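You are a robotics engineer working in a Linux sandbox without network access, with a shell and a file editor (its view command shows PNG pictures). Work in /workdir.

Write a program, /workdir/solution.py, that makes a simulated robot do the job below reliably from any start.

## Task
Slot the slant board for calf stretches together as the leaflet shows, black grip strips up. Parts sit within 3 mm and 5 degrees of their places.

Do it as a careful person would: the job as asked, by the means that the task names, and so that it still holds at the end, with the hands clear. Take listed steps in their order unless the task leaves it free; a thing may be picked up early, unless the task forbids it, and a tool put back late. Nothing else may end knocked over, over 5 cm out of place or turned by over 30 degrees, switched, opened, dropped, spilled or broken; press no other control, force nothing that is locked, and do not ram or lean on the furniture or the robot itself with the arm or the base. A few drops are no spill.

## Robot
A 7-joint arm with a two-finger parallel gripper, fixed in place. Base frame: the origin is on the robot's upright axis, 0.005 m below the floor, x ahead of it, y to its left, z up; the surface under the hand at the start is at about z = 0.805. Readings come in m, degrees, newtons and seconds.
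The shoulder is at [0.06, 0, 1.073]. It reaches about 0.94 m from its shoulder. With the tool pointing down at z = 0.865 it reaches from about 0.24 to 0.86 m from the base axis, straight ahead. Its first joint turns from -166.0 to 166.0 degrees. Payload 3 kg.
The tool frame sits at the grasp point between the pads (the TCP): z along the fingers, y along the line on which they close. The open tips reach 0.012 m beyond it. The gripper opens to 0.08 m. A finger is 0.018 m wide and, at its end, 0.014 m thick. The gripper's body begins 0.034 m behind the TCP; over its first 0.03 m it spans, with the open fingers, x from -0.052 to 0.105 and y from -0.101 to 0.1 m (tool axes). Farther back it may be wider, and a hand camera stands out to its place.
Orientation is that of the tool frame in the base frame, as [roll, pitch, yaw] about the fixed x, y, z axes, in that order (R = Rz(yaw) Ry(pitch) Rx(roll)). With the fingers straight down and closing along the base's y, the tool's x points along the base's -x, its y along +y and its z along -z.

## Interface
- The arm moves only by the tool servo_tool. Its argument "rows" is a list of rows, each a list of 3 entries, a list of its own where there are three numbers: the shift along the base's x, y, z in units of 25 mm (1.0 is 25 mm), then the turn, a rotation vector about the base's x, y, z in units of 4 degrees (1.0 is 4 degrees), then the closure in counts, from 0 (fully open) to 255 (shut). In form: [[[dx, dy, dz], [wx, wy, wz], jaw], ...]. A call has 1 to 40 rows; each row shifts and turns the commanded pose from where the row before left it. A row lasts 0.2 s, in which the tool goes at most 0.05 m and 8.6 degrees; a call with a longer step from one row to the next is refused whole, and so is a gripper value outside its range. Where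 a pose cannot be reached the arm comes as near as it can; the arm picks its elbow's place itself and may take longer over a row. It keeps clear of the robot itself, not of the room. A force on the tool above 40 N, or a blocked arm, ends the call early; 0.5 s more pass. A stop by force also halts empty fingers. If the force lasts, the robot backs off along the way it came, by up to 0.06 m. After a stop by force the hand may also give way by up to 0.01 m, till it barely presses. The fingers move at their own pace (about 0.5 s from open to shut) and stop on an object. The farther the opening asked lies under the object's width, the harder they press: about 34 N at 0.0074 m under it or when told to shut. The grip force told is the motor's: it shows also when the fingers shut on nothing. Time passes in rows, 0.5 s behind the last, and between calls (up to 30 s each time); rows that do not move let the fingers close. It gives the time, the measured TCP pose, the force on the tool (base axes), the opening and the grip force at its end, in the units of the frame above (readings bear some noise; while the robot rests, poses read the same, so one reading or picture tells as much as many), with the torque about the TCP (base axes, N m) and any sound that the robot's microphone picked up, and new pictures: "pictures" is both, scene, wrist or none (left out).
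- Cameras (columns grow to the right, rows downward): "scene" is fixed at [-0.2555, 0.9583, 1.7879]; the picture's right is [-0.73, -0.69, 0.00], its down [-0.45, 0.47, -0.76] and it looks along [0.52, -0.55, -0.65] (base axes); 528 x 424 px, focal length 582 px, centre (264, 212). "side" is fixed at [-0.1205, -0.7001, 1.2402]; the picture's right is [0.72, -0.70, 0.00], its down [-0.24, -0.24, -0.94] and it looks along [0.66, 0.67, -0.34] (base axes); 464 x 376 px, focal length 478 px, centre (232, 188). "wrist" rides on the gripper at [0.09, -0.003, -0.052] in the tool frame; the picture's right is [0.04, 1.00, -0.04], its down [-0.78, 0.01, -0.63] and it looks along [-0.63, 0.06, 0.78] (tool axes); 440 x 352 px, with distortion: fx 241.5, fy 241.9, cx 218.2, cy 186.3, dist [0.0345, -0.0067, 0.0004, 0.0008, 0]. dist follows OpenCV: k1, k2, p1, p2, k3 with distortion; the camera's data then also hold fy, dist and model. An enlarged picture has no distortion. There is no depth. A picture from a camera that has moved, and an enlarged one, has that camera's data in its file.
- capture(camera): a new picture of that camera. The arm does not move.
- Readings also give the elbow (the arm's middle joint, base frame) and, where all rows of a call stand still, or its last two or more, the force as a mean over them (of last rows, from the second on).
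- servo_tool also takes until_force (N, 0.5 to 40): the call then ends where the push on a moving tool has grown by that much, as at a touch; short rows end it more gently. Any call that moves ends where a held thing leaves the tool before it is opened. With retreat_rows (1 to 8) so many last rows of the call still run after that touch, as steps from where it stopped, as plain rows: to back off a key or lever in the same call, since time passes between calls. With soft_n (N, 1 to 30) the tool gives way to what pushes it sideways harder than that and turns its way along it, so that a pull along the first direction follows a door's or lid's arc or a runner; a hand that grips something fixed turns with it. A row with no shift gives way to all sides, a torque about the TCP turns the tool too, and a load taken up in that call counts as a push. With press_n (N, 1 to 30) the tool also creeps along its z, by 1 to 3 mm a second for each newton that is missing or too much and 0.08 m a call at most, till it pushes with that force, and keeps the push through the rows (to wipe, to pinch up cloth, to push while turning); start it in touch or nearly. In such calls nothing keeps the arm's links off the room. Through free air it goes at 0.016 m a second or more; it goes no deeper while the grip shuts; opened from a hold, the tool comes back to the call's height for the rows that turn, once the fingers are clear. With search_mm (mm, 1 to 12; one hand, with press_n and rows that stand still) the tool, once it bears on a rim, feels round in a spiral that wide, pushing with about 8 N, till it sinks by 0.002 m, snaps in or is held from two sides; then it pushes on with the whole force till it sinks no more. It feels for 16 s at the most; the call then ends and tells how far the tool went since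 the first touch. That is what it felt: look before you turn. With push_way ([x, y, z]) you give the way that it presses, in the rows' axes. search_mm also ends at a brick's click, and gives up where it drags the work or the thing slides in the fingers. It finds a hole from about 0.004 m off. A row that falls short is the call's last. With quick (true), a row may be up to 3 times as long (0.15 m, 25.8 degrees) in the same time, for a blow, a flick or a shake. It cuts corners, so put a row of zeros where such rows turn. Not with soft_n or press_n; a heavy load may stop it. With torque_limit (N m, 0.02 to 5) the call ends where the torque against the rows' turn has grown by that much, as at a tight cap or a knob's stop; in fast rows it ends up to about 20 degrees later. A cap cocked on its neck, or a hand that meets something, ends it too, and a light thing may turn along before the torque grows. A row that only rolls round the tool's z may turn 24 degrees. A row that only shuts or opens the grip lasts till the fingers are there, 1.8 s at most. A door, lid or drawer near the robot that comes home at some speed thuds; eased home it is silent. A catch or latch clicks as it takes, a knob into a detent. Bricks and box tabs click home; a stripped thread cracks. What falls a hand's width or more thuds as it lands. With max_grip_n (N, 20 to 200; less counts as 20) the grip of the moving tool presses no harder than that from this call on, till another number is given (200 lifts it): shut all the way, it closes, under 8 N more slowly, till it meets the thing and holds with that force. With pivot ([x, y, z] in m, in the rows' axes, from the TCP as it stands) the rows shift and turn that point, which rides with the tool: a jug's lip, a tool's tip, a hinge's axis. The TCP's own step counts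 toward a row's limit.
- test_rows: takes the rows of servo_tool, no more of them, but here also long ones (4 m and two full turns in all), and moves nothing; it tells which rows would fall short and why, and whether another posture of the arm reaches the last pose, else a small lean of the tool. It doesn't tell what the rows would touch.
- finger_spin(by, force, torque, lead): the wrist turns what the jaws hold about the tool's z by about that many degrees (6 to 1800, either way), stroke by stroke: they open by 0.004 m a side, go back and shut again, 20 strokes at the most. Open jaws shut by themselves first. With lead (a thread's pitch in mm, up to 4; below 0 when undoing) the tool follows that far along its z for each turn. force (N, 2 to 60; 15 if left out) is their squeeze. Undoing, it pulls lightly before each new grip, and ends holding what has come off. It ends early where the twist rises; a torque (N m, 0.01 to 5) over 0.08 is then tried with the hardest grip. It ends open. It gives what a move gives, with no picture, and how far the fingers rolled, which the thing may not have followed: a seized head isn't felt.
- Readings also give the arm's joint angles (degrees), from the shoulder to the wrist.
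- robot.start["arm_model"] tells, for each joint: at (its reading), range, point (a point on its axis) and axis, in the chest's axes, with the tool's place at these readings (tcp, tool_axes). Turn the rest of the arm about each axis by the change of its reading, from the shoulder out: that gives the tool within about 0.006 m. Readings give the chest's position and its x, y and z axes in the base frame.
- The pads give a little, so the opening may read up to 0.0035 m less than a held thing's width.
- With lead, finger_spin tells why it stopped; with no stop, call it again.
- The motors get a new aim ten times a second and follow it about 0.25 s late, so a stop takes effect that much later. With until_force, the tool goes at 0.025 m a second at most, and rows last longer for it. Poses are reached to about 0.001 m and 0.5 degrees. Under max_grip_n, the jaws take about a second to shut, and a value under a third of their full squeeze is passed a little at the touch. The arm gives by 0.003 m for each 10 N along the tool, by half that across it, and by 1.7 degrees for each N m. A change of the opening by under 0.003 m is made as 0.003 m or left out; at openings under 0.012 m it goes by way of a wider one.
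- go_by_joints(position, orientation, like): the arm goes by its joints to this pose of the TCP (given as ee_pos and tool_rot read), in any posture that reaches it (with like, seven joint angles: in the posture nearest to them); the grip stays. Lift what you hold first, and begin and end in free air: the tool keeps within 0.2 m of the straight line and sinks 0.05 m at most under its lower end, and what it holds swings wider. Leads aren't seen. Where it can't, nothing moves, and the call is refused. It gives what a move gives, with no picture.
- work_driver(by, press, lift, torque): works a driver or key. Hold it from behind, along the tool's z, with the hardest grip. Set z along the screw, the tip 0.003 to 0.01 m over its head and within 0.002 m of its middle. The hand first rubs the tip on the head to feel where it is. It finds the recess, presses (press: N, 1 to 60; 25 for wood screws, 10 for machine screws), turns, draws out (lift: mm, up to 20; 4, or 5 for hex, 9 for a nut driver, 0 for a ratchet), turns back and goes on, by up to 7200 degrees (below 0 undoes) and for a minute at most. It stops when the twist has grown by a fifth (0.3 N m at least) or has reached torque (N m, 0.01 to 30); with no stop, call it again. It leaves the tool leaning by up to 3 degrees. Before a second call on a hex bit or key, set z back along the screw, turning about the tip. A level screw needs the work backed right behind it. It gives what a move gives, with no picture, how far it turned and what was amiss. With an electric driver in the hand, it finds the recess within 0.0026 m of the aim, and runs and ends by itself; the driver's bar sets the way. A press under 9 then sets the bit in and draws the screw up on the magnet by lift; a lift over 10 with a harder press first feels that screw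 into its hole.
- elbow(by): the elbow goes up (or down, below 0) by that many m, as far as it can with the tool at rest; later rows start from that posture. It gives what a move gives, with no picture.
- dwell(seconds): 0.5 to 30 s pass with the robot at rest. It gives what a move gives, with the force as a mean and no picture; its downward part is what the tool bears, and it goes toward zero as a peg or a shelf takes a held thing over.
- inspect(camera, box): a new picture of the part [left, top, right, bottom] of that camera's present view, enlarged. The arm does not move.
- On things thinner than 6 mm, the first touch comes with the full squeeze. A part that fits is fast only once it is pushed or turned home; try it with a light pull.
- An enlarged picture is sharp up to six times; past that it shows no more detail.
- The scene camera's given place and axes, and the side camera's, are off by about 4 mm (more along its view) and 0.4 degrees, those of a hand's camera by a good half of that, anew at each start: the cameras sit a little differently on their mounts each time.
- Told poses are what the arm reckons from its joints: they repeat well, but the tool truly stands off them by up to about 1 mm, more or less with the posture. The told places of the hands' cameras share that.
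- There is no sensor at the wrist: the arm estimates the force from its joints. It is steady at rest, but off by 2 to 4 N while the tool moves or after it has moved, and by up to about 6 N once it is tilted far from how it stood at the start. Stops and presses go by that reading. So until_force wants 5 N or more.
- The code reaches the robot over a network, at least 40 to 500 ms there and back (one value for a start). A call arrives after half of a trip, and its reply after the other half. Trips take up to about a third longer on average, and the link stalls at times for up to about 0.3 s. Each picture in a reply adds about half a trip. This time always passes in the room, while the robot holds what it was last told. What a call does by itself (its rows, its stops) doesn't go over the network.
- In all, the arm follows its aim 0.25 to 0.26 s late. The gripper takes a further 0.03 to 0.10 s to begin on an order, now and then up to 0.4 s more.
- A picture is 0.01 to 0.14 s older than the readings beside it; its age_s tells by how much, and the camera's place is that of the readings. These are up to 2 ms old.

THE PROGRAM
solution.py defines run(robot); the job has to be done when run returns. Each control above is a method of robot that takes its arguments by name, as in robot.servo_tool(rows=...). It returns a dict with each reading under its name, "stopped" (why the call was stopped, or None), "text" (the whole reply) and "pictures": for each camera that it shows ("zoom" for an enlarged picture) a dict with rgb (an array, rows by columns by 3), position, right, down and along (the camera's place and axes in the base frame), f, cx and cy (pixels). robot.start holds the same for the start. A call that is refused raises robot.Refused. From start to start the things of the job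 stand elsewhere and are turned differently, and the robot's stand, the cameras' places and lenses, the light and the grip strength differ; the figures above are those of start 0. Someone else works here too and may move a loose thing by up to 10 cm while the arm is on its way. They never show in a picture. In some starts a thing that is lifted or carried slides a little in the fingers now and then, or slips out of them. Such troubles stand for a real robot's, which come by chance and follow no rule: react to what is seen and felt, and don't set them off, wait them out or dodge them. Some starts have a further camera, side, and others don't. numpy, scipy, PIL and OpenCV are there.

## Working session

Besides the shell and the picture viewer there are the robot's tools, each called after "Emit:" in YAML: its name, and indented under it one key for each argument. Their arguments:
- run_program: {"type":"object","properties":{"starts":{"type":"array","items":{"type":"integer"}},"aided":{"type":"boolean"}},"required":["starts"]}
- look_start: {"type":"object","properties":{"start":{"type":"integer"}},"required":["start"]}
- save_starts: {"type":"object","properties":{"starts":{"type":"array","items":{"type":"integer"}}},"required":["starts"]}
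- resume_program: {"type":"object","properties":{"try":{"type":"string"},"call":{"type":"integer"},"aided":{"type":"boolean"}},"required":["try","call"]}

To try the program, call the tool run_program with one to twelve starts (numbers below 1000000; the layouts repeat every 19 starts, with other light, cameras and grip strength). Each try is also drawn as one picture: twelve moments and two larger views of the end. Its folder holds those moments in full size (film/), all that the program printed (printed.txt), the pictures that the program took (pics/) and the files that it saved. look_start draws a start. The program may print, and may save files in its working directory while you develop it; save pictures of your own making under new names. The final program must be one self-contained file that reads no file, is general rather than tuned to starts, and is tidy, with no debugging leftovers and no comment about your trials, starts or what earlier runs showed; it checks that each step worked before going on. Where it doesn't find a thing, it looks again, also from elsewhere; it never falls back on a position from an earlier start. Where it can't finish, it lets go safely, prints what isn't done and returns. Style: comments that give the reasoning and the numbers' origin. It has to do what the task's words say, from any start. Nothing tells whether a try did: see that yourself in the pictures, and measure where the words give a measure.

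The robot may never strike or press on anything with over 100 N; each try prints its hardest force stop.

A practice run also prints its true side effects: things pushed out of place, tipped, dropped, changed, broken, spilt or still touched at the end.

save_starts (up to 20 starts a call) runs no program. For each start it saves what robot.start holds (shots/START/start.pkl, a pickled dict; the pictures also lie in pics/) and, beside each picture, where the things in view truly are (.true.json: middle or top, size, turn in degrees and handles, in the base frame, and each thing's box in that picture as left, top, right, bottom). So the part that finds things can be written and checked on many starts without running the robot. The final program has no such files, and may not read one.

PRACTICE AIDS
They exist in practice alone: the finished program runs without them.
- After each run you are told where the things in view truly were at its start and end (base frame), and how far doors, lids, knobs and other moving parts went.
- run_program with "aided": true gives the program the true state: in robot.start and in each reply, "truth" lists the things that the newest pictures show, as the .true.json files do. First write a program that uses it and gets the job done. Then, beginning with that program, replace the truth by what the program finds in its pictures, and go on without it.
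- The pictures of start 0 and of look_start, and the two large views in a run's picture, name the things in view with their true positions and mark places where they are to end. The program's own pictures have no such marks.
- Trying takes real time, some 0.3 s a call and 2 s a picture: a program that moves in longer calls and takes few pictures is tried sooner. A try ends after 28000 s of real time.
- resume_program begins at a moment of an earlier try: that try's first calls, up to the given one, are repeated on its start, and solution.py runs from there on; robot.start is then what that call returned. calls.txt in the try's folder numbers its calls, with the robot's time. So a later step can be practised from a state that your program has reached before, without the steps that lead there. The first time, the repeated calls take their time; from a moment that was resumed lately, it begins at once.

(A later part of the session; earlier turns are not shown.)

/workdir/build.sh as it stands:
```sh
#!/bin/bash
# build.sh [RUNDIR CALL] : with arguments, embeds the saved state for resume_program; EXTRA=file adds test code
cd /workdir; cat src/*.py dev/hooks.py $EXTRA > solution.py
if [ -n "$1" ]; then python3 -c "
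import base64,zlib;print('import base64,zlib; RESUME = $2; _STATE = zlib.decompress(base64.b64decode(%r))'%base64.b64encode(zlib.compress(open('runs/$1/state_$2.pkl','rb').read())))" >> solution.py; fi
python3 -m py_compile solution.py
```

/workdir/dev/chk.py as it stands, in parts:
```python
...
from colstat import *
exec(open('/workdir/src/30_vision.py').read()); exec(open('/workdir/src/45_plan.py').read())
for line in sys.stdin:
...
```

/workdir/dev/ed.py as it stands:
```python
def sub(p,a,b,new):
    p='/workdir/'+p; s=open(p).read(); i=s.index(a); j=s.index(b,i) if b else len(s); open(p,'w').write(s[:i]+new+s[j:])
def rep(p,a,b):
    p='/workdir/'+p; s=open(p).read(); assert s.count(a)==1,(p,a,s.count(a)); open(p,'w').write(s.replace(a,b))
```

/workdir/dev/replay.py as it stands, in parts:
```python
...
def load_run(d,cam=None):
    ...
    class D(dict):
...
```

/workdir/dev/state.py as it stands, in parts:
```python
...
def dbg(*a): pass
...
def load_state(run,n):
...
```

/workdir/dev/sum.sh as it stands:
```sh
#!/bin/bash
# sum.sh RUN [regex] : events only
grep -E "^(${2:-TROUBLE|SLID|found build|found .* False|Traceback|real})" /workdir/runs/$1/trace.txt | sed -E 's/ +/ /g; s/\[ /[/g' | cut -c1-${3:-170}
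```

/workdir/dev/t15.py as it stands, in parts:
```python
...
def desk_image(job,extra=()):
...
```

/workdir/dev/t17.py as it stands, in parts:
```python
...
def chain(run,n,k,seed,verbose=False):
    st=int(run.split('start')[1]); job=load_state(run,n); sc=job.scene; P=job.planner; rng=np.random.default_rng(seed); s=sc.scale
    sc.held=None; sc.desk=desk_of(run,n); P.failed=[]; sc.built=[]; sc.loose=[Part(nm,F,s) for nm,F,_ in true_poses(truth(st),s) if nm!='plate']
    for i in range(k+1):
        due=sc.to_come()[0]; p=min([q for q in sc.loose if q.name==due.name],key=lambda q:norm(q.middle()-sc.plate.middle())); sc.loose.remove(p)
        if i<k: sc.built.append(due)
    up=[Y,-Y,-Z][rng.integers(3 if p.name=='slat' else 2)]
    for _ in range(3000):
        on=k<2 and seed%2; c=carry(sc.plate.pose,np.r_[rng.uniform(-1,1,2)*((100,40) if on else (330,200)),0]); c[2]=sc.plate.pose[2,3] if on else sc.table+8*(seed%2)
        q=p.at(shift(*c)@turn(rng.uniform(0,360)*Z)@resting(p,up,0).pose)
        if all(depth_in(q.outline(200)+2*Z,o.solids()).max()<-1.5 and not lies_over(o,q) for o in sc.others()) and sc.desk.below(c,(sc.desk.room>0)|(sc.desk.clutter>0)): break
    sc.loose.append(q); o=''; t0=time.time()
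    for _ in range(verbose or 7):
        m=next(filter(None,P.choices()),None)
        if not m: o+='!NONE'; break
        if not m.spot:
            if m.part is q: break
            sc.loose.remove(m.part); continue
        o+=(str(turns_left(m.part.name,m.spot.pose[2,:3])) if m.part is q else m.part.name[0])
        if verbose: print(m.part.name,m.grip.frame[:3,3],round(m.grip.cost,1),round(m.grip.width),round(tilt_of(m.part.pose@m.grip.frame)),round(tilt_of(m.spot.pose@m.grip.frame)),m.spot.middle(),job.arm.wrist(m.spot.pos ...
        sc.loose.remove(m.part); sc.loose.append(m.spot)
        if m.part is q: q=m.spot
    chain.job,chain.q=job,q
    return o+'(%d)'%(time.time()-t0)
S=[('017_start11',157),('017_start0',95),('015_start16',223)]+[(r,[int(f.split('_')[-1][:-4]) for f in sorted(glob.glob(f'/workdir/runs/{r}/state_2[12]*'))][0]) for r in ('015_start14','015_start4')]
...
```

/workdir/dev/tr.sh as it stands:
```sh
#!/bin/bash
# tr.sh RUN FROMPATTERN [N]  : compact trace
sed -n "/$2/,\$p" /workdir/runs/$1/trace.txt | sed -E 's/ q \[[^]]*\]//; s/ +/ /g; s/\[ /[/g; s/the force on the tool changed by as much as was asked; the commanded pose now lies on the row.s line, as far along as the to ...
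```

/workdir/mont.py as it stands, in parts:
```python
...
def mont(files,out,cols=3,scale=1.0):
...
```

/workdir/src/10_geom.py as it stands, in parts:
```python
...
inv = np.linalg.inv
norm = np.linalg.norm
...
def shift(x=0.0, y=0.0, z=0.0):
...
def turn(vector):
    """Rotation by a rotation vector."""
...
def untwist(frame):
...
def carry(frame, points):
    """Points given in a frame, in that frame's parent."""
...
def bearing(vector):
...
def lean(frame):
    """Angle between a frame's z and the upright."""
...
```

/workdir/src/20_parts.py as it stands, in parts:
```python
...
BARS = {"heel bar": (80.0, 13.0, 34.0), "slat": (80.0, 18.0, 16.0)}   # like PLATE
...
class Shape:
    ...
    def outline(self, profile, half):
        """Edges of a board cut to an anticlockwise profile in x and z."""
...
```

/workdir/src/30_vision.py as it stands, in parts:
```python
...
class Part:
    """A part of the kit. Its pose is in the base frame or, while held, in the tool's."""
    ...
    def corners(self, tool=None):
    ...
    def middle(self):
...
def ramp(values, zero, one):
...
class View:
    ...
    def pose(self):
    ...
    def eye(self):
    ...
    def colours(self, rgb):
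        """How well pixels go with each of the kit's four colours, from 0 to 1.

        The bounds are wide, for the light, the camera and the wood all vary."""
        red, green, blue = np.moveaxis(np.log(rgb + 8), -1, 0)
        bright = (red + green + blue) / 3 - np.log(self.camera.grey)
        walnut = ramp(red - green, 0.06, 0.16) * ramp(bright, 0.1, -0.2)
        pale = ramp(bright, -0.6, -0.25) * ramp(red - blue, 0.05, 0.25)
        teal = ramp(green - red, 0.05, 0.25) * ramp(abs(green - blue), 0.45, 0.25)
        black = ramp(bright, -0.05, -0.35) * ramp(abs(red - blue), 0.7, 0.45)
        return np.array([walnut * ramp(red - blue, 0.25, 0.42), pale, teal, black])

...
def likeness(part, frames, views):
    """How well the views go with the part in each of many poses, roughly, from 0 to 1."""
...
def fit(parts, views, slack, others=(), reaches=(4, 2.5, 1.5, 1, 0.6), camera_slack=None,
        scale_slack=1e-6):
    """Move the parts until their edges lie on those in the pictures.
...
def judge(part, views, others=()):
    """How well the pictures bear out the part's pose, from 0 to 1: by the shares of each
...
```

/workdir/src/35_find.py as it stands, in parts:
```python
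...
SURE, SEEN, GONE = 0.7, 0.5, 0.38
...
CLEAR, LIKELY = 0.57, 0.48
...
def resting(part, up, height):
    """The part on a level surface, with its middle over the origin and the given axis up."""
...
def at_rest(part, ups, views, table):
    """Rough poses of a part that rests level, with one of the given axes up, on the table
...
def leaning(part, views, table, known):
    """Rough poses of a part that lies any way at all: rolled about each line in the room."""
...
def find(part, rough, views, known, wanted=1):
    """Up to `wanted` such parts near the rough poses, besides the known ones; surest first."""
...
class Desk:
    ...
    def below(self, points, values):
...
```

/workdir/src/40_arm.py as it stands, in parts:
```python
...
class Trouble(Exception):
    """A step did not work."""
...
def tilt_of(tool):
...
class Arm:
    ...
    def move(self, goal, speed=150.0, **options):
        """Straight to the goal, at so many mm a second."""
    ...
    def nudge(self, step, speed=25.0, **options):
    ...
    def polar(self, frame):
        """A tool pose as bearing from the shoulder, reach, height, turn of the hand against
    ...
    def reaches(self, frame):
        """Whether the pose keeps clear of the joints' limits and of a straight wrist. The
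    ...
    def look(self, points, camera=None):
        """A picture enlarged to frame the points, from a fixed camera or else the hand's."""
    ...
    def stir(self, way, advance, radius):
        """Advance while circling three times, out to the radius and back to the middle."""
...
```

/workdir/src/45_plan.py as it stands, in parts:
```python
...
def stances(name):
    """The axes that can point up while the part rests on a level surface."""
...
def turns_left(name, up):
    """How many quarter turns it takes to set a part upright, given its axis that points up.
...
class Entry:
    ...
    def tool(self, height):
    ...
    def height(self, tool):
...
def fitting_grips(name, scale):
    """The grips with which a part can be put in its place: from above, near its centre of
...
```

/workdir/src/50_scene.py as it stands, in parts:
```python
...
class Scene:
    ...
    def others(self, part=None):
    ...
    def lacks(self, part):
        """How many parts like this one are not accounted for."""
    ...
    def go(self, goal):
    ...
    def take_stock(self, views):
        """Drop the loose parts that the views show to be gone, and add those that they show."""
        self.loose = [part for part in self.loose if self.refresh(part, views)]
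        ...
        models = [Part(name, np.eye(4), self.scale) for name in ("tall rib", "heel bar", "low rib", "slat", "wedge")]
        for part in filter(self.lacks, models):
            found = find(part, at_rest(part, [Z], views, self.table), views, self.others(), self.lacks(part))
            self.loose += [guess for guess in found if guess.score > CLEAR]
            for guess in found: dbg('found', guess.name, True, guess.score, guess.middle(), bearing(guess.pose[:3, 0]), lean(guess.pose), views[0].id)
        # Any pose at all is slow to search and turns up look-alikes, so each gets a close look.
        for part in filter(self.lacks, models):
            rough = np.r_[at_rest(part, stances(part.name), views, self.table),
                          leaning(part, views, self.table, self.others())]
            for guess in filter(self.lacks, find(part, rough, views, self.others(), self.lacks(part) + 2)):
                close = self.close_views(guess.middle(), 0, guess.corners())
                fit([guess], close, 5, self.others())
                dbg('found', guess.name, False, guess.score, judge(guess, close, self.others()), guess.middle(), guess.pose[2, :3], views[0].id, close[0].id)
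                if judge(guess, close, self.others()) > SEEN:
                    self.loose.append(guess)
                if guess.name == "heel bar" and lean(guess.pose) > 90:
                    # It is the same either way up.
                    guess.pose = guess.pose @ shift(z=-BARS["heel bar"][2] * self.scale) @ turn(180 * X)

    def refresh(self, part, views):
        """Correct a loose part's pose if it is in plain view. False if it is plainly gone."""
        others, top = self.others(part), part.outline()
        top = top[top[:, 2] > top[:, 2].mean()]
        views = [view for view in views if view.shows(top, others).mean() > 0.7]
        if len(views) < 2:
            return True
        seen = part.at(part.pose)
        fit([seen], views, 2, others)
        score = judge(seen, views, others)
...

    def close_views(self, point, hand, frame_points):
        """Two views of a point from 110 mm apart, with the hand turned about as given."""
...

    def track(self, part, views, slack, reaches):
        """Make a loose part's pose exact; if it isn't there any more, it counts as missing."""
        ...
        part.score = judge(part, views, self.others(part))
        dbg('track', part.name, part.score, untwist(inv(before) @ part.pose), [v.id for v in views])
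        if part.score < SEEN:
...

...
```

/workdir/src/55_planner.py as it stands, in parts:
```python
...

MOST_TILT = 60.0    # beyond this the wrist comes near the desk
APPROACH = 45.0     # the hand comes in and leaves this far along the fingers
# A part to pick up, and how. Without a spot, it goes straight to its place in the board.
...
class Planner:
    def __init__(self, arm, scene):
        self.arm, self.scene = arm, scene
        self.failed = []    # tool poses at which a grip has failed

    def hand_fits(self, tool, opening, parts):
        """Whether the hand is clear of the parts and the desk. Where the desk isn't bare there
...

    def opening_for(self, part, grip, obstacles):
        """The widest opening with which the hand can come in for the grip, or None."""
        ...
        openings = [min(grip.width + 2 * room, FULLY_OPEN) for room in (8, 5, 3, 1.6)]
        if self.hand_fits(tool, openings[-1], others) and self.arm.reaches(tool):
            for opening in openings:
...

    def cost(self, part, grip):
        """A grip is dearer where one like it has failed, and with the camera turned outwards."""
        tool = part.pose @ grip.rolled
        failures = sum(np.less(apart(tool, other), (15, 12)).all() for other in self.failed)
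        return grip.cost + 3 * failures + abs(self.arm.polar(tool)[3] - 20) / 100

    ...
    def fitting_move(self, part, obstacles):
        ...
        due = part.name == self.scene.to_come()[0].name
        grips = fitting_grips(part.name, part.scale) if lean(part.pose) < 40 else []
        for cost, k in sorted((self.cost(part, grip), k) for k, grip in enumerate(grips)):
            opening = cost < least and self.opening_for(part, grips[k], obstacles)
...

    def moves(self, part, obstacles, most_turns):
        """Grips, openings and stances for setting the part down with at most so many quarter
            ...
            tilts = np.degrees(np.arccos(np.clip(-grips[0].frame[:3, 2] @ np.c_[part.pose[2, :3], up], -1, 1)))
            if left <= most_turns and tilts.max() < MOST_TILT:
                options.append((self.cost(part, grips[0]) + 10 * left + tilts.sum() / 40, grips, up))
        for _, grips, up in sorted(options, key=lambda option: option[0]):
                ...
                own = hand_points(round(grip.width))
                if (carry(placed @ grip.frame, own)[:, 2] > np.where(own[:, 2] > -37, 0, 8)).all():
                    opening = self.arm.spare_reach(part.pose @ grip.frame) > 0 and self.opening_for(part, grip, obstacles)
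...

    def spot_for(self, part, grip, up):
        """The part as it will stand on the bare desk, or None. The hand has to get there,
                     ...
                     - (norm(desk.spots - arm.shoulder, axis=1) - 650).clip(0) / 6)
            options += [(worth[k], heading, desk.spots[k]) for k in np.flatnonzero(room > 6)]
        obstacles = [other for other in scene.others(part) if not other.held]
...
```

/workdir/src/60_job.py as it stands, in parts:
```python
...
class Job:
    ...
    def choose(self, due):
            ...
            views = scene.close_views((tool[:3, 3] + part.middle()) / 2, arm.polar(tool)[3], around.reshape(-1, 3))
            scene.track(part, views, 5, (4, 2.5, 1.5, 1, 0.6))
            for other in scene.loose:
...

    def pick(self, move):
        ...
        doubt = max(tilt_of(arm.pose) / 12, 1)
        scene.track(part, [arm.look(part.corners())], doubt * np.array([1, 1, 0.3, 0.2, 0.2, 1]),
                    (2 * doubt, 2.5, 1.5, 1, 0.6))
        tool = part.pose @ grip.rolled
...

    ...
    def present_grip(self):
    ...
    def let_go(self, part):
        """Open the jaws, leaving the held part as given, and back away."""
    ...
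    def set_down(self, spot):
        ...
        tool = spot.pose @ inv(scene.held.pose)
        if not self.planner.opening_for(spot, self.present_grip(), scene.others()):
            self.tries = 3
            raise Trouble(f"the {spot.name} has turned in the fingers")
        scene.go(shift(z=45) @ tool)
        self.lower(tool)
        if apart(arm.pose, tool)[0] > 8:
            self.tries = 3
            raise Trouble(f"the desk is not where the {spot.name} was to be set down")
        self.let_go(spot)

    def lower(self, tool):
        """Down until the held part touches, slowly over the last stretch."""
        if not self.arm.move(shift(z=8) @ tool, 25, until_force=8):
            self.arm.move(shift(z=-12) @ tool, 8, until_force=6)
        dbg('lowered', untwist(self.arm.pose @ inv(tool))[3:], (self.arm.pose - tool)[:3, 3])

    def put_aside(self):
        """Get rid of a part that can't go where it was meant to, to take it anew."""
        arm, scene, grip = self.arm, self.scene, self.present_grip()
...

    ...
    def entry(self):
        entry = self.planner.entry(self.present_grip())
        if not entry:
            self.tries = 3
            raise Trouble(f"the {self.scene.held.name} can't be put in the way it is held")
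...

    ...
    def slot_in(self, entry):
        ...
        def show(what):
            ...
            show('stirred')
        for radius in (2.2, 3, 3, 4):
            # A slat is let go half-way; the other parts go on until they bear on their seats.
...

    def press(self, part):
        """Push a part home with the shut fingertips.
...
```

View /workdir/pics/a.png

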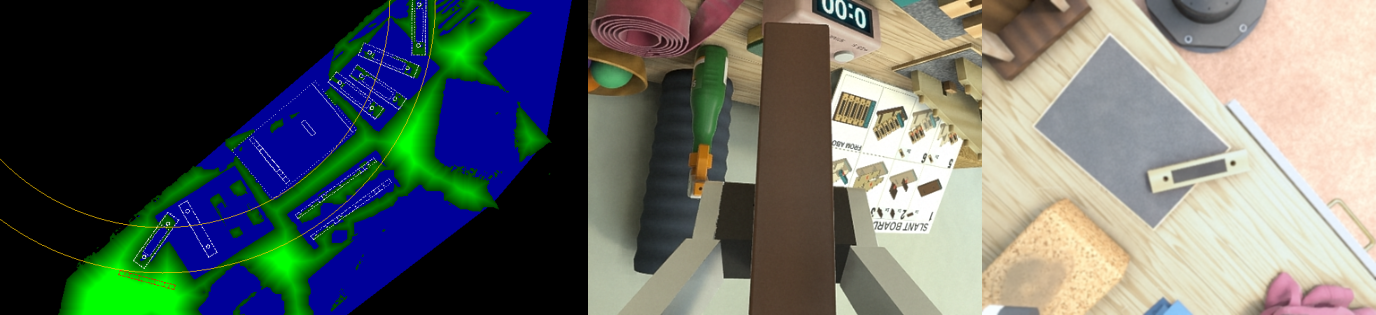

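```bash
cd /workdir/dev && python3 - <<'E'
from ed import *
rep('src/30_vision.py','ramp(red - blue, 0.05, 0.25)','ramp(red - blue, 0.02, 0.17)')
E
cat > t20.py <<'E'
# finder scores (judge/likeness) of true and false guesses in the first survey of runs
from state import *
LIKELY=0.3
for run in sys.argv[1:]:
    N=sorted(int(f.split('_')[-1][:-4]) for f in glob.glob(f'/workdir/runs/{run}/state_*')); sc=load_state(run,N[0]).scene; L,D,ids,cam=load_run('/workdir/runs/'+run)
    V=[D[i] for i in ids if i>N[0]][:12]; o=''
    for name in ("tall rib", "heel bar", "low rib", "slat", "wedge"):
        part=Part(name,np.eye(4),sc.scale); n=sc.lacks(part); F=find(part,at_rest(part,[Z],V,sc.table),V,sc.others(),n+1); lk=[likeness(g,g.pose[None],V)[0] for g in F]
        f=lambda k:'%d/%d'%(100*F[k].score**2/lk[k],100*lk[k]) if k<len(F) else '-'
        o+='  %s %s|%s'%(name[0],f(n-1),f(n)); sc.loose+=F[:n]
    print(run[4:],o,flush=True)
E
(python3 t20.py 018_start{12,15,18,21,22,25} > /tmp/a1 2>&1 & python3 t20.py 018_start{26,30,32} 015_start{4,14,16} >/tmp/a2 2>&1; wait); cat /tmp/a1 /tmp/a2; cd ..; dev/tr.sh 018_start12 '===== heel bar 4 held' 60 200 | grep -v "^ *#" | head -24
```

```text
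start12   t 76/63|71/52  h 83/72|-  l 86/62|-  s 90/48|-  w 86/51|80/49
start15   t 82/48|-  h 92/73|-  l 82/52|52/46  s 85/59|48/54  w 86/49|66/43
start18   t 86/62|62/49  h 93/67|-  l 82/61|57/56  s 97/55|-  w 84/55|68/48
start21   t 83/63|65/48  h 96/74|-  l 82/60|-  s 93/37|-  w 83/47|66/42
start22   t 80/63|60/53  h 87/72|-  l 83/61|-  s 85/60|-  w 84/48|-
start25   t 76/62|69/51  h 91/75|-  l 84/65|-  s 84/70|-  w 81/50|73/47
start26   t 86/66|55/54  h 92/67|-  l 85/67|47/49  s 84/61|-  w 88/48|62/48
start30   t 78/43|-  h 89/72|-  l 81/40|-  s 81/41|-  w 83/43|-
start32   t 81/55|61/38  h 93/70|-  l 79/58|-  s 87/62|-  w 79/47|69/42
start4   t 88/60|60/51  h 70/69|-  l 78/59|-  s 92/63|-  w 85/46|65/41
start14   t 83/61|61/53  h 92/60|-  l 84/61|59/50  s 82/66|-  w 78/45|68/43
start16   t 86/62|66/49  h 89/61|-  l 81/59|-  s 88/68|-  w 87/51|53/46
===== heel bar 4 held 224 cpu 44
hold 0.68 [0.68] [0.03 0.27 -0.31 0. -0.09 -0.02] [226]
SLID 0.79 [-0.08 0.28 0.29 -0.01 -0.28 0.02]
lowered [-0.06 -0.08 0.28] [1.1 0.74 0.12]
===== heel bar 4 231 cpu 46
track heel bar 0.94 [0.45 -0.16 -0.03 -0.43 -0.12 0.03] [233, 235]
refresh slat 0.92 [-0.62 -0.47 0.28 -0.21 0.14 0.06]
grip heel bar [0. -0. 6. 0. 0. 0.] roll 0 w 27.35 43.35 267.51 [21.53 538.62 838.42 34.6 -0.04 0.01 0. ] None
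track heel bar 0.92 [0.09 -0.03 -0.13 0. -0.03 0. ] [237]
===== heel bar 4 held 240 cpu 47
hold 0.86 [0.86] [0.31 -0.05 -0.32 -0. 0. 0. ] [242]
build 0.82 [-0.5 -0.11 0.51 -0. 0. -0.09] [244, 246]
 wedge 0.95 [-0.49 -0.2 0.52 -0.08 0.01 0.23]
 wedge 0.88 [-0.8 -0.18 0.31 0.14 0.01 0.3 ]
hold 0.81 [0.86, 0.32, 0.78] [-0.22 0.12 -0.17 -0.01 0.08 0.03] [249, 250, 251]
settled [0.16 0.28 14.29 0.16 -0.07 14.85] aim 14.12 stop 0.0 0.0
stirred [0.71 0.41 10.84 0.71 -0.01 11.21] aim 10.62 stop 0.0 0.0
lowered [0.27 0.03 -1.17 0.27 -0.45 -0.99] aim -5.0 stop 0.0 0.0
TROUBLE the heel bar does not go in
===== heel bar 4 held 258 cpu 47
hold 0.85 [0.85] [-0.08 -0.1 0.04 -0. 0.03 -0.02] [260]
build 0.86 [-0.3 -0.04 0.03 0. -0. 0.08] [262, 264]
 wedge 0.95 [-0.43 -0.24 0.49 -0.11 -0. 0.24]
 wedge 0.9 [-0.61 -0.16 0.28 0.11 -0.01 0.3 ]
```

```bash
cd /workdir; grep -E "#(25[3-7]) " runs/018_start12/trace.txt | cut -c1-150; dev/sum.sh 018_start15 'TROUBLE|track (heel|slat) 0.[0-6]|refresh .* 0.[0-4]|found (heel|slat)' 150; for r in runs/018_* runs/015_*; do echo ${r:9} $(grep -E "^(lowered .* aim|blocked)" $r/trace.txt | sed 's/\[/ /; s/\]/ /' | awk '{printf "%.1f ", ($4+$7)/2-$11}') "| presses" $(grep -c "^pressed" $r/trace.txt); done
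```

```text
   #253 t476 4 {'until_force': 7} [234.6 588.8 905.4] F [0.5, -1.0, 1.0] w 27.0 23.9 q [ 67  30  11  99 -22  66  53] lag [-0.  -0.   0.5] [-0.   0.2 -
   #254 t482 26  [234.9 587.4 902.1] F [2.0, -2.1, 0.2] w 27.0 23.9 q [ 67  30  11 100 -22  65  53] lag [-0.4 -0.4  0.5] [ 0.   0.1 -0.3]
   #255 t485 10 {'until_force': 7} [237.5 584.6 890.6] F [-0.1, 0.3, 4.7] w 27.0 24.0 q [ 67  30  11 101 -23  63  53] lag [-1.   1.   3.6] [ 0.2  0.1 
   #256 t486 5  [232.1 591.4 913.8] F [1.1, -1.7, -1.8] w 27.0 24.0 q [ 67  29  11  99 -22  67  53] lag [-0.8  0.3  0.9] [ 0.   0.1 -0.3]
   #257 t488 3  [232.2 591.2 913.3] F [1.1, -1.4, -1.9] w 27.0 23.6 q [ 67  29  11  99 -22  67  53] lag [-0.7  0.1  0.4] [ 0.   0.1 -0.3]
found heel bar True 0.83 [554.12 -300.49 824.63] -8.17 0.29 34
found slat True 0.85 [557.7 403.17 815.39] -163.57 4.08 34
found slat True 0.83 [577.45 287.06 816.53] 4.01 0.76 34
found slat True 0.81 [524.13 342.3 816.44] 11.85 1.17 34
found slat True 0.72 [527.78 516.72 812.88] -129.69 5.16 34
found slat True 0.72 [533.45 -475.84 807.3 ] -60.49 1.2 34
refresh heel bar 0.96 [0.04 0.89 -0.21 -0.45 0.24 -0.04]
refresh low rib 0.77 [-0.09 -0.43 -0.29 0.39 -0.28 0.05]
refresh heel bar 0.97 [-0.37 -0.05 0.4 -0.12 0.02 -0.08]
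refresh wedge 0.82 [0.41 -0.95 -2.26 0.29 0.08 -0.03]
TROUBLE the heel bar is not where it was seen
refresh slat 0.87 [-0.82 -0.03 0.96 0.38 -0.01 0.02]
found heel bar True 0.85 [554.12 -299.94 824.63] -8.11 0.36 202
refresh slat 0.96 [-0.09 0.28 0.09 -1.06 -0.22 -0.1 ]
track slat 0.19 [0.34 0.87 0.04 -0. -0.02 -0.41] [244]
TROUBLE the slat is not where it was seen
refresh slat 0.93 [0.18 0.04 1.14 2.25 -0.98 0.2 ]
refresh slat 0.96 [-0.11 -0.56 0.75 0.69 0.11 0.14]
refresh slat 0.9 [1.71 1.21 2.78 1.33 -0.62 0.23]
found slat True 0.85 [547.39 289.23 817.85] -175.84 1.62 248
refresh slat 0.91 [-0.36 -0.17 0.18 1.2 -0.14 0.03]
refresh slat 0.96 [0.33 0.43 -0.59 -0.7 -0.21 -0.12]
refresh slat 0.97 [-0.19 0.27 0.5 -0.59 -0.03 -0.04]
refresh slat 0.94 [-1.07 -0.67 -0.3 0.03 0.21 -0.18]
TROUBLE the slat can't be put in the way it is held
TROUBLE the slat has turned in the fingers
start12 0.1 -1.3 8.3 2.7 0.3 0.7 -1.1 -1.5 -0.9 0.5 0.3 0.3 0.4 0.6 | presses 5
start15 0.5 -0.7 19.6 4.1 1.9 2.2 -0.2 0.3 0.6 0.7 1.2 0.1 0.1 | presses 5
start18 0.1 -0.2 19.5 1.0 25.2 1.5 0.8 0.8 0.4 1.0 -0.0 0.1 | presses 5
start21 0.2 | presses 0
start22 -0.3 0.1 3.1 1.3 20.2 2.2 0.2 0.3 0.7 0.0 -0.4 0.6 -0.3 | presses 5
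start25 0.1 -0.4 23.4 2.3 0.4 12.4 0.7 -0.1 0.4 -0.1 0.7 0.8 1.0 | presses 5
start26 0.3 2.7 0.4 1.5 22.4 4.7 2.6 0.5 -0.6 0.8 0.7 0.8 0.8 1.2 | presses 5
start30 0.7 -0.2 1.1 0.3 -1.1 1.1 0.6 1.5 1.2 | presses 4
start32 | presses 0
start14 -0.0 -0.1 0.5 1.0 -0.8 0.4 1.1 0.0 0.2 -0.0 | presses 5
start16 0.4 0.0 2.6 0.7 2.1 1.0 -0.4 -0.1 0.4 0.0 0.5 0.3 | presses 5
start4 0.3 0.1 40.1 27.8 19.7 0.5 41.0 22.4 0.5 -0.4 0.4 0.9 0.6 0.2 -0.2 | presses 5
```

```bash
cd /workdir; dev/sum.sh 018_start15 'track heel' ; for r in runs/018_* runs/015_*; do echo ${r:9} $(grep -E "^track" $r/trace.txt | sed -E 's/ (rib|bar)//' | awk '$3<0.75{printf "%s%d ", substr($2,1,1), $3*100}') "| carriers/parts:" $(grep -E "^   [a-z]" $r/trace.txt | sed -E 's/ (rib|bar)//' | awk '$2<0.65{printf "%s%d ", substr($1,1,1), $2*100}') "| build" $(grep -E "^build" $r/trace.txt | awk '$2<0.68{printf "%d ", $2*100}'); done; cd dev; python3 show.py 018_start15 3 .8 $(./sum.sh 018_start15 'track heel' | head -2 | sed -E 's/.*\[([0-9, ]+)\]$/\1/; s/,//' | tr '\n' ' ')
```

```text
track heel bar 0.81 [0.84 -0.89 -2.21 0.72 -0.5 0.09] [194, 196]
track heel bar 0.0 [0.12 0.52 0.22 0. -0.04 -0.04] [198]
track heel bar 0.95 [0.08 -0.24 -0.76 0.31 0.09 -0.03] [210, 212]
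track heel bar 0.91 [0.14 -0.02 0.05 -0. -0.04 -0.08] [214]
start12 | carriers/parts: w51 | build
start15 h0 s19 | carriers/parts: | build 63 62
start18 | carriers/parts: | build
start21 l66 | carriers/parts: | build
start22 | carriers/parts: w57 | build
start25 | carriers/parts: | build
start26 s13 | carriers/parts: w59 | build 64
start30 | carriers/parts: w64 w61 | build
start32 | carriers/parts: | build
start14 t74 h73 | carriers/parts: w57 | build
start16 | carriers/parts: w30 | build
start4 s4 | carriers/parts: w62 | build 63
```

View /workdir/pics/a.png

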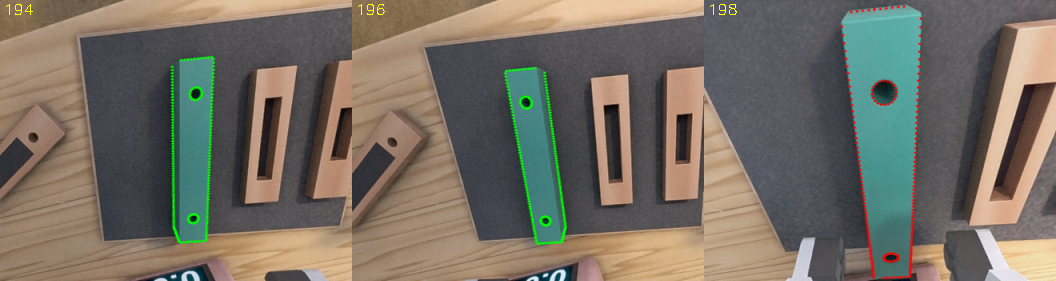

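```bash
cd /workdir/dev && python3 - <<'E'
from ed import *
sub('src/50_scene.py','''        for part in filter(self.lacks, models):
            found = find(part, at_rest(part, [Z]''','    def refresh(','''        for part in filter(self.lacks, models):
            rough = at_rest(part, [Z], views, self.table)
            for guess in find(part, rough, views, self.others(), self.lacks(part)):
                dbg('found', guess.name, True, guess.score, guess.middle(), bearing(guess.pose[:3, 0]), lean(guess.pose), views[0].id)
                if guess.score > CLEAR or self.bears_out(guess):
                    self.loose.append(guess)
        # Any pose at all is slow to search and turns up look-alikes, so each gets a close look.
        for part in filter(self.lacks, models):
            rough = np.r_[at_rest(part, stances(part.name), views, self.table),
                          leaning(part, views, self.table, self.others())]
            for guess in filter(self.lacks, find(part, rough, views, self.others(), self.lacks(part) + 2)):
                dbg('found', guess.name, False, guess.score, guess.middle(), guess.pose[2, :3], views[0].id)
                if self.bears_out(guess):
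                    self.loose.append(guess)
                if guess.name == "heel bar" and lean(guess.pose) > 90:
                    # It is the same either way up.
                    guess.pose = guess.pose @ shift(z=-BARS["heel bar"][2] * self.scale) @ turn(180 * X)

    def bears_out(self, guess):
        views = self.close_views(guess.middle(), 0, guess.corners())
        fit([guess], views, 5, self.others())
        dbg('close look', guess.name, judge(guess, views, self.others()), views[0].id)
        return judge(guess, views, self.others()) > SEEN

''')
sub('src/50_scene.py','    def track(','        dbg(\'track\'','''    def track(self, part, views, slack=5):
        """Make a loose part's pose exact; if it isn't there any more, it counts as missing.
        Only where the slack isn't enough may the pose change freely."""
        before = part.pose
        for leeway, reach in ((slack, 3), (5, 8)):
            part.pose = before
            fit([part], views, leeway, self.others(part), (reach, 4, 2.5, 1.5, 1, 0.6))
            part.score = judge(part, views, self.others(part))
            if part.score > CLEAR:
                break
''')
rep('src/60_job.py','scene.track(part, views, 5, (4, 2.5, 1.5, 1, 0.6))','scene.track(part, views)')
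rep('src/60_job.py','''np.array([1, 1, 0.3, 0.2, 0.2, 1]),
                    (2 * doubt, 2.5, 1.5, 1, 0.6))''','np.array([1, 1, 0.4, 0.2, 0.2, 1]))')
sub('src/60_job.py','        for radius in (2.2, 3, 3, 4):','    def press(','''        for radius, force in zip((2.2, 3, 3, 2.2, 4, 3, 4, 2), (7, 7, 7, 9, 9, 11, 11, 11)):
            # A slat is let go half-way; the other parts go on until they bear on their seats.
            arm.nudge((stop - (0.3 if stop else 6) - entry.height(arm.aim)) * up, 8, until_force=force)
            show('lowered')
            if entry.height(arm.pose) < stop + 2:
                # What sinks well past its seat has missed it.
                return entry.height(arm.pose) > -3.5
            arm.stir(-up, 2.5, radius)
        return False

''')
sub('src/60_job.py','        if not self.planner.opening_for(spot, self.present_grip()','    def put_aside','''        if not self.planner.opening_for(spot, self.present_grip(), scene.others()):
            self.tries = max(self.tries, 3)
            raise Trouble(f"the {spot.name} has turned in the fingers")
        scene.go(shift(z=45) @ tool)
        self.planner.used_spots.append(spot.middle())
        self.lower(tool)
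        if not -8 < arm.pose[2, 3] - tool[2, 3] < 8:
            self.tries = max(self.tries, 3)
            raise Trouble(f"the desk is not where the {spot.name} was to be set down")
        self.let_go(spot)

    def lower(self, tool):
        """Down until the held part touches, slowly over the last stretch."""
        if not self.arm.move(shift(z=8) @ tool, 25, until_force=8):
            self.arm.move(shift(z=-12) @ tool, 8, until_force=6)
        dbg('lowered', untwist(self.arm.pose @ inv(tool))[3:], (self.arm.pose - tool)[:3, 3])

''')
rep('src/60_job.py','''        if not entry:
            self.tries = 3''','''        if not entry:
            self.tries = max(self.tries, 3)''')
rep('src/55_planner.py','''a grip has failed
''','''a grip has failed
        self.used_spots = []
''')
rep('src/55_planner.py','''            options += [(worth[k]''','''            # A spot that has been used may be why the part has to be moved again.
            worth -= 30 * sum(norm((desk.spots - spot)[:, :2], axis=1) < 50 for spot in self.used_spots)
            options += [(worth[k]''')
E
sed -i "s/P.failed=\[\];/P.failed=[]; P.used_spots=[];/; s/sc.loose.remove(m.part); sc.loose.append(m.spot)/sc.loose.remove(m.part); sc.loose.append(m.spot); P.used_spots.append(m.spot.middle())/" t17.py
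sed -i "s/^S=.*/S=[('017_start11',157),('017_start0',95)]+[(r,sorted(int(f.split('_')[-1][:-4]) for f in glob.glob(f'\/workdir\/runs\/{r}\/state_*'))[2]) for r in ('015_start14','015_start4','015_start16','018_start15','018_start21','018_start26')]/" t17.py
(timeout 560 python3 t17.py 7 > /tmp/a1 2>&1 & timeout 560 python3 t17.py 3 >/tmp/a2 2>&1; wait); cat /tmp/a1 /tmp/a2
```

```text
7 017_start11 10(4) 10(0) 10(2)
7 017_start0 2222222(81) 10(0) 2222222(74)
7 015_start14 2110(2) 110(1) 10(0)
7 015_start4 210(3) 10(0) 210(1)
7 015_start16 10(3) 10(0) 210(3)
7 018_start15 10(2) 10(0) 210(1)
7 018_start21 210(2) 10(0) 10(3)
7 018_start26 210(4) 10(0) 210(2)
3 017_start11 210(6) 210(0) 210(1)
3 017_start0 210(4) 210(0) 210(0)
3 015_start14 !NONE(3) 10(0) h!NONE(3)
3 015_start4 210(4) 210(0) 210(0)
3 015_start16 210(4) 210(0) 210(1)
3 018_start15 sss!NONE(9) !NONE(2) hhh!NONE(9)
3 018_start21 !NONE(5) 210(1) h!NONE(4)
3 018_start26 !NONE(7) h!NONE(11) h!NONE(11)
```

```bash
cd /workdir/dev && cat > t21.py <<'E'
from t17 import *
from t15 import desk_image
ims=[]; S=dict(S)
for a in sys.argv[1:]:
    run,k,seed=a.split(':'); chain(run,S[run],int(k),int(seed),-1); job,q=chain.job,chain.q; P=job.planner; sc=job.scene; left=turns_left(q.name,q.pose[2,:3])
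    M=list(P.moves(q,sc.others(),left-1)); print(a,'middle',q.middle(),'grips',len(M))
    for g,op,up in M[:4]:
        c=collections.Counter(); of=P.opening_for; mv=P.moves; re_=job.arm.reaches
        def of2(p,g2,o):
            r=of(p,g2,o)
            if g2 is g: c['place',bool(r)]+=1
            return r
        P.opening_for=of2; s=P.spot_for(q,g,up); del P.opening_for
        print('   ',g.frame[:3,3],'w%d tilt %d/%d'%(g.width,tilt_of(q.pose@g.frame),tilt_of(resting(q,up,0).pose@g.frame)),up,dict(c),s and s.middle())
    ims.append(cv2.resize(desk_image(job,[q]),None,fx=.7,fy=.7,interpolation=cv2.INTER_AREA))
mont(ims,'/workdir/pics/a.png',2)
E
python3 t21.py 017_start0:7:0 018_start15:3:0 018_start15:3:1 018_start26:3:0 018_start26:3:1 018_start21:3:0
```

```text
017_start0:7:0 middle [703.83 -40.67 813.8 ] grips 0
018_start15:3:0 middle [693.74 329.66 806.04] grips 0
018_start15:3:1 middle [ 453.86 -139.12  814.04] grips 0
018_start26:3:0 middle [ 603.62 -143.63  797.55] grips 0
018_start26:3:1 middle [ 360.15 -122.55  805.55] grips 0
018_start21:3:0 middle [756.33 288.7  804.24] grips 0
```

View /workdir/pics/a.png

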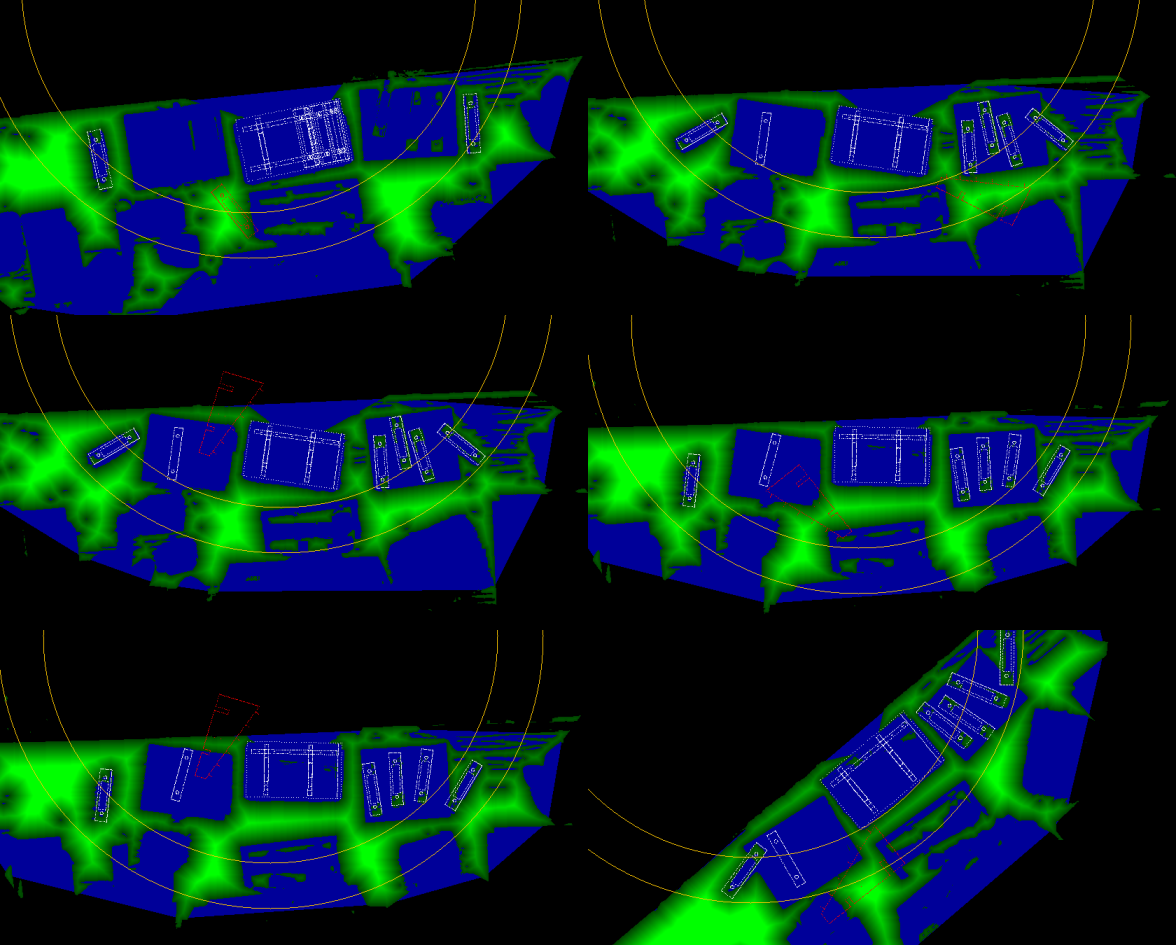

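```bash
cd /workdir/dev && python3 - <<'E'
from ed import *
rep('src/55_planner.py','''MOST_TILT = 60.0    # beyond this the wrist comes near the desk
''','')
rep('src/55_planner.py','''    def opening_for(self''','''    def tilt_fits(self, tool, table):
        """Low over the desk, a tilt of over 60 degrees brings the wrist's joints too near it."""
        return tilt_of(tool) < np.interp(tool[2, 3] - table, (60, 130), (60, 92))

    def opening_for(self''')
rep('src/55_planner.py','''        if self.hand_fits(tool, openings[-1], others) and self.arm.reaches(tool):''','''        if self.tilt_fits(tool, self.scene.table) and self.hand_fits(tool, openings[-1], others) and self.arm.reaches(tool):''')
rep('src/55_planner.py','''        grips = fitting_grips(part.name, part.scale) if lean(part.pose) < 40 else []
''','''        grips = [grip for grip in fitting_grips(part.name, part.scale)
                 if self.tilt_fits(part.pose @ grip.frame, self.scene.table)]
''')
rep('src/55_planner.py','''        """A grip is dearer where one like it has failed, and with the camera turned outwards."""''','''        """A grip is dearer where one like it has failed, with the camera turned outwards, and
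        with the hand tilted by over 45 degrees."""''')
rep('src/55_planner.py','''        return grip.cost + 3 * failures + abs(self.arm.polar(tool)[3] - 20) / 100''','''        return (grip.cost + 3 * failures + abs(self.arm.polar(tool)[3] - 20) / 100
                + max(tilt_of(tool) - 45, 0) / 10)''')
rep('src/55_planner.py','''tilts.max() < MOST_TILT:
                options.append((self.cost(part, grips[0]) + 10 * left + tilts.sum() / 40, grips, up))''','''tilts.max() < 92:
                options.append((self.cost(part, grips[0]) + 10 * left + tilts @ tilts / 2000, grips, up))''')
rep('src/55_planner.py','''                if (carry(placed @ grip.frame, own)[:, 2] > np.where(own[:, 2] > -37, 0, 8)).all():''','''                if (self.tilt_fits(placed @ grip.frame, 0)
                        and (carry(placed @ grip.frame, own)[:, 2] > np.where(own[:, 2] > -37, 0, 8)).all()):''')
rep('dev/t17.py','sc.desk.below(c,(sc.desk.room>0)|(sc.desk.clutter>0))','sc.desk.below(q.outline(),(sc.desk.room>0)|(sc.desk.clutter>0)).mean()>.8')
E
(timeout 570 python3 t17.py 7 1 4 > /tmp/a1 2>&1 & timeout 570 python3 t17.py 3 2 0 >/tmp/a2 2>&1; wait); cat /tmp/a1 /tmp/a2 | awk '{k=$1; $1=""; $2=substr($2,10)":"; a[k]=a[k] $0} END{for(k in a) print k, a[k]}'
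```

```text
0  11: !NONE(4) 3210(3) 3210(1) 0: 3210(5) 210(1) 210(1) 14: !NONE(4) 210(0) lh!NONE(7) 4: 3210(4) 210(1) !NONE(0) 16: !NONE(4) 210(1) 21(0)
1  11: 10(5) 1(0) 10(0) 0: 1(3) 1(0) 10(1) 14: 10(3) 10(0) 10(0) 4: 1(4) 1(0) 10(0) 16: 1(3) 10(0) 10(1) 15: 10(4) 1(0) 1(0) 21: 1(3) 10(0) 1(0) 26: 10(3) 1(0) 1(0)
2  11: 10(1) 1(0) 1(1) 0: 10(1) 1(0) 10(1) 14: 10(1) !NONE(1) 1(0) 4: 10(2) s!NONE(1) 10(2) 16: 1(0) 1(0) 1(1) 15: 10(1) 10(1) 1(0) 21: 1(0) h!NONE(5) 1(0) 26: 1(0) 10(1) 1(0)
3  11: 10(8) 1(0) 1(0) 0: 10(6) 1(0) 10(1) 14: !NONE(5) 10(1) 1(0) 4: 10(6) s!NONE(4) 10(1) 16: 1(4) 1(0) 1(1) 15: 10(4) 10(0) 1(0) 21: !NONE(5) 1(0) 1(0) 26: 1(4) 1(0) 1(0)
4  11: 10(2) 10(0) 10(0) 0: 10(3) 1(0) 10(1) 14: s1(2) 1s(0) s1(0) 4: s1(2) 1s0(1) s10(1) 16: s10(2) 1s0(0) s10(0) 15: 10(2) 10(0) 10(0) 21: s10(4) 1s(0) s1(0) 26: 10(2) 10(0) 10(0)
7  11: 10(2) 10(0) 10(0) 0: 1(2) 10(1) 1(0) 14: 11(3) 1(0) 11(0) 4: 1(2) 10(0) 1(0) 16: 10(2) 10(0) 10(0) 15: 10(2) 10(0) 10(0) 21: 10(2) 1(0) 10(0) 26: 10(1) 10(0) 10(0)
```

```bash
cd /workdir && tail -3 /tmp/a2 | cut -c1-200; python3 dev/drop.py 0:2:0.3:25 16:3:0.5:20 9:5:0.4:50 3:0:0.4:25
```

```text
0 015_start14 !NONE(4) 210(0) lh!NONE(7)
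0 015_start4 3210(4) 210(1) !NONE(0)
0 015_start16 !NONE(4) 210(1) 21(0)
```

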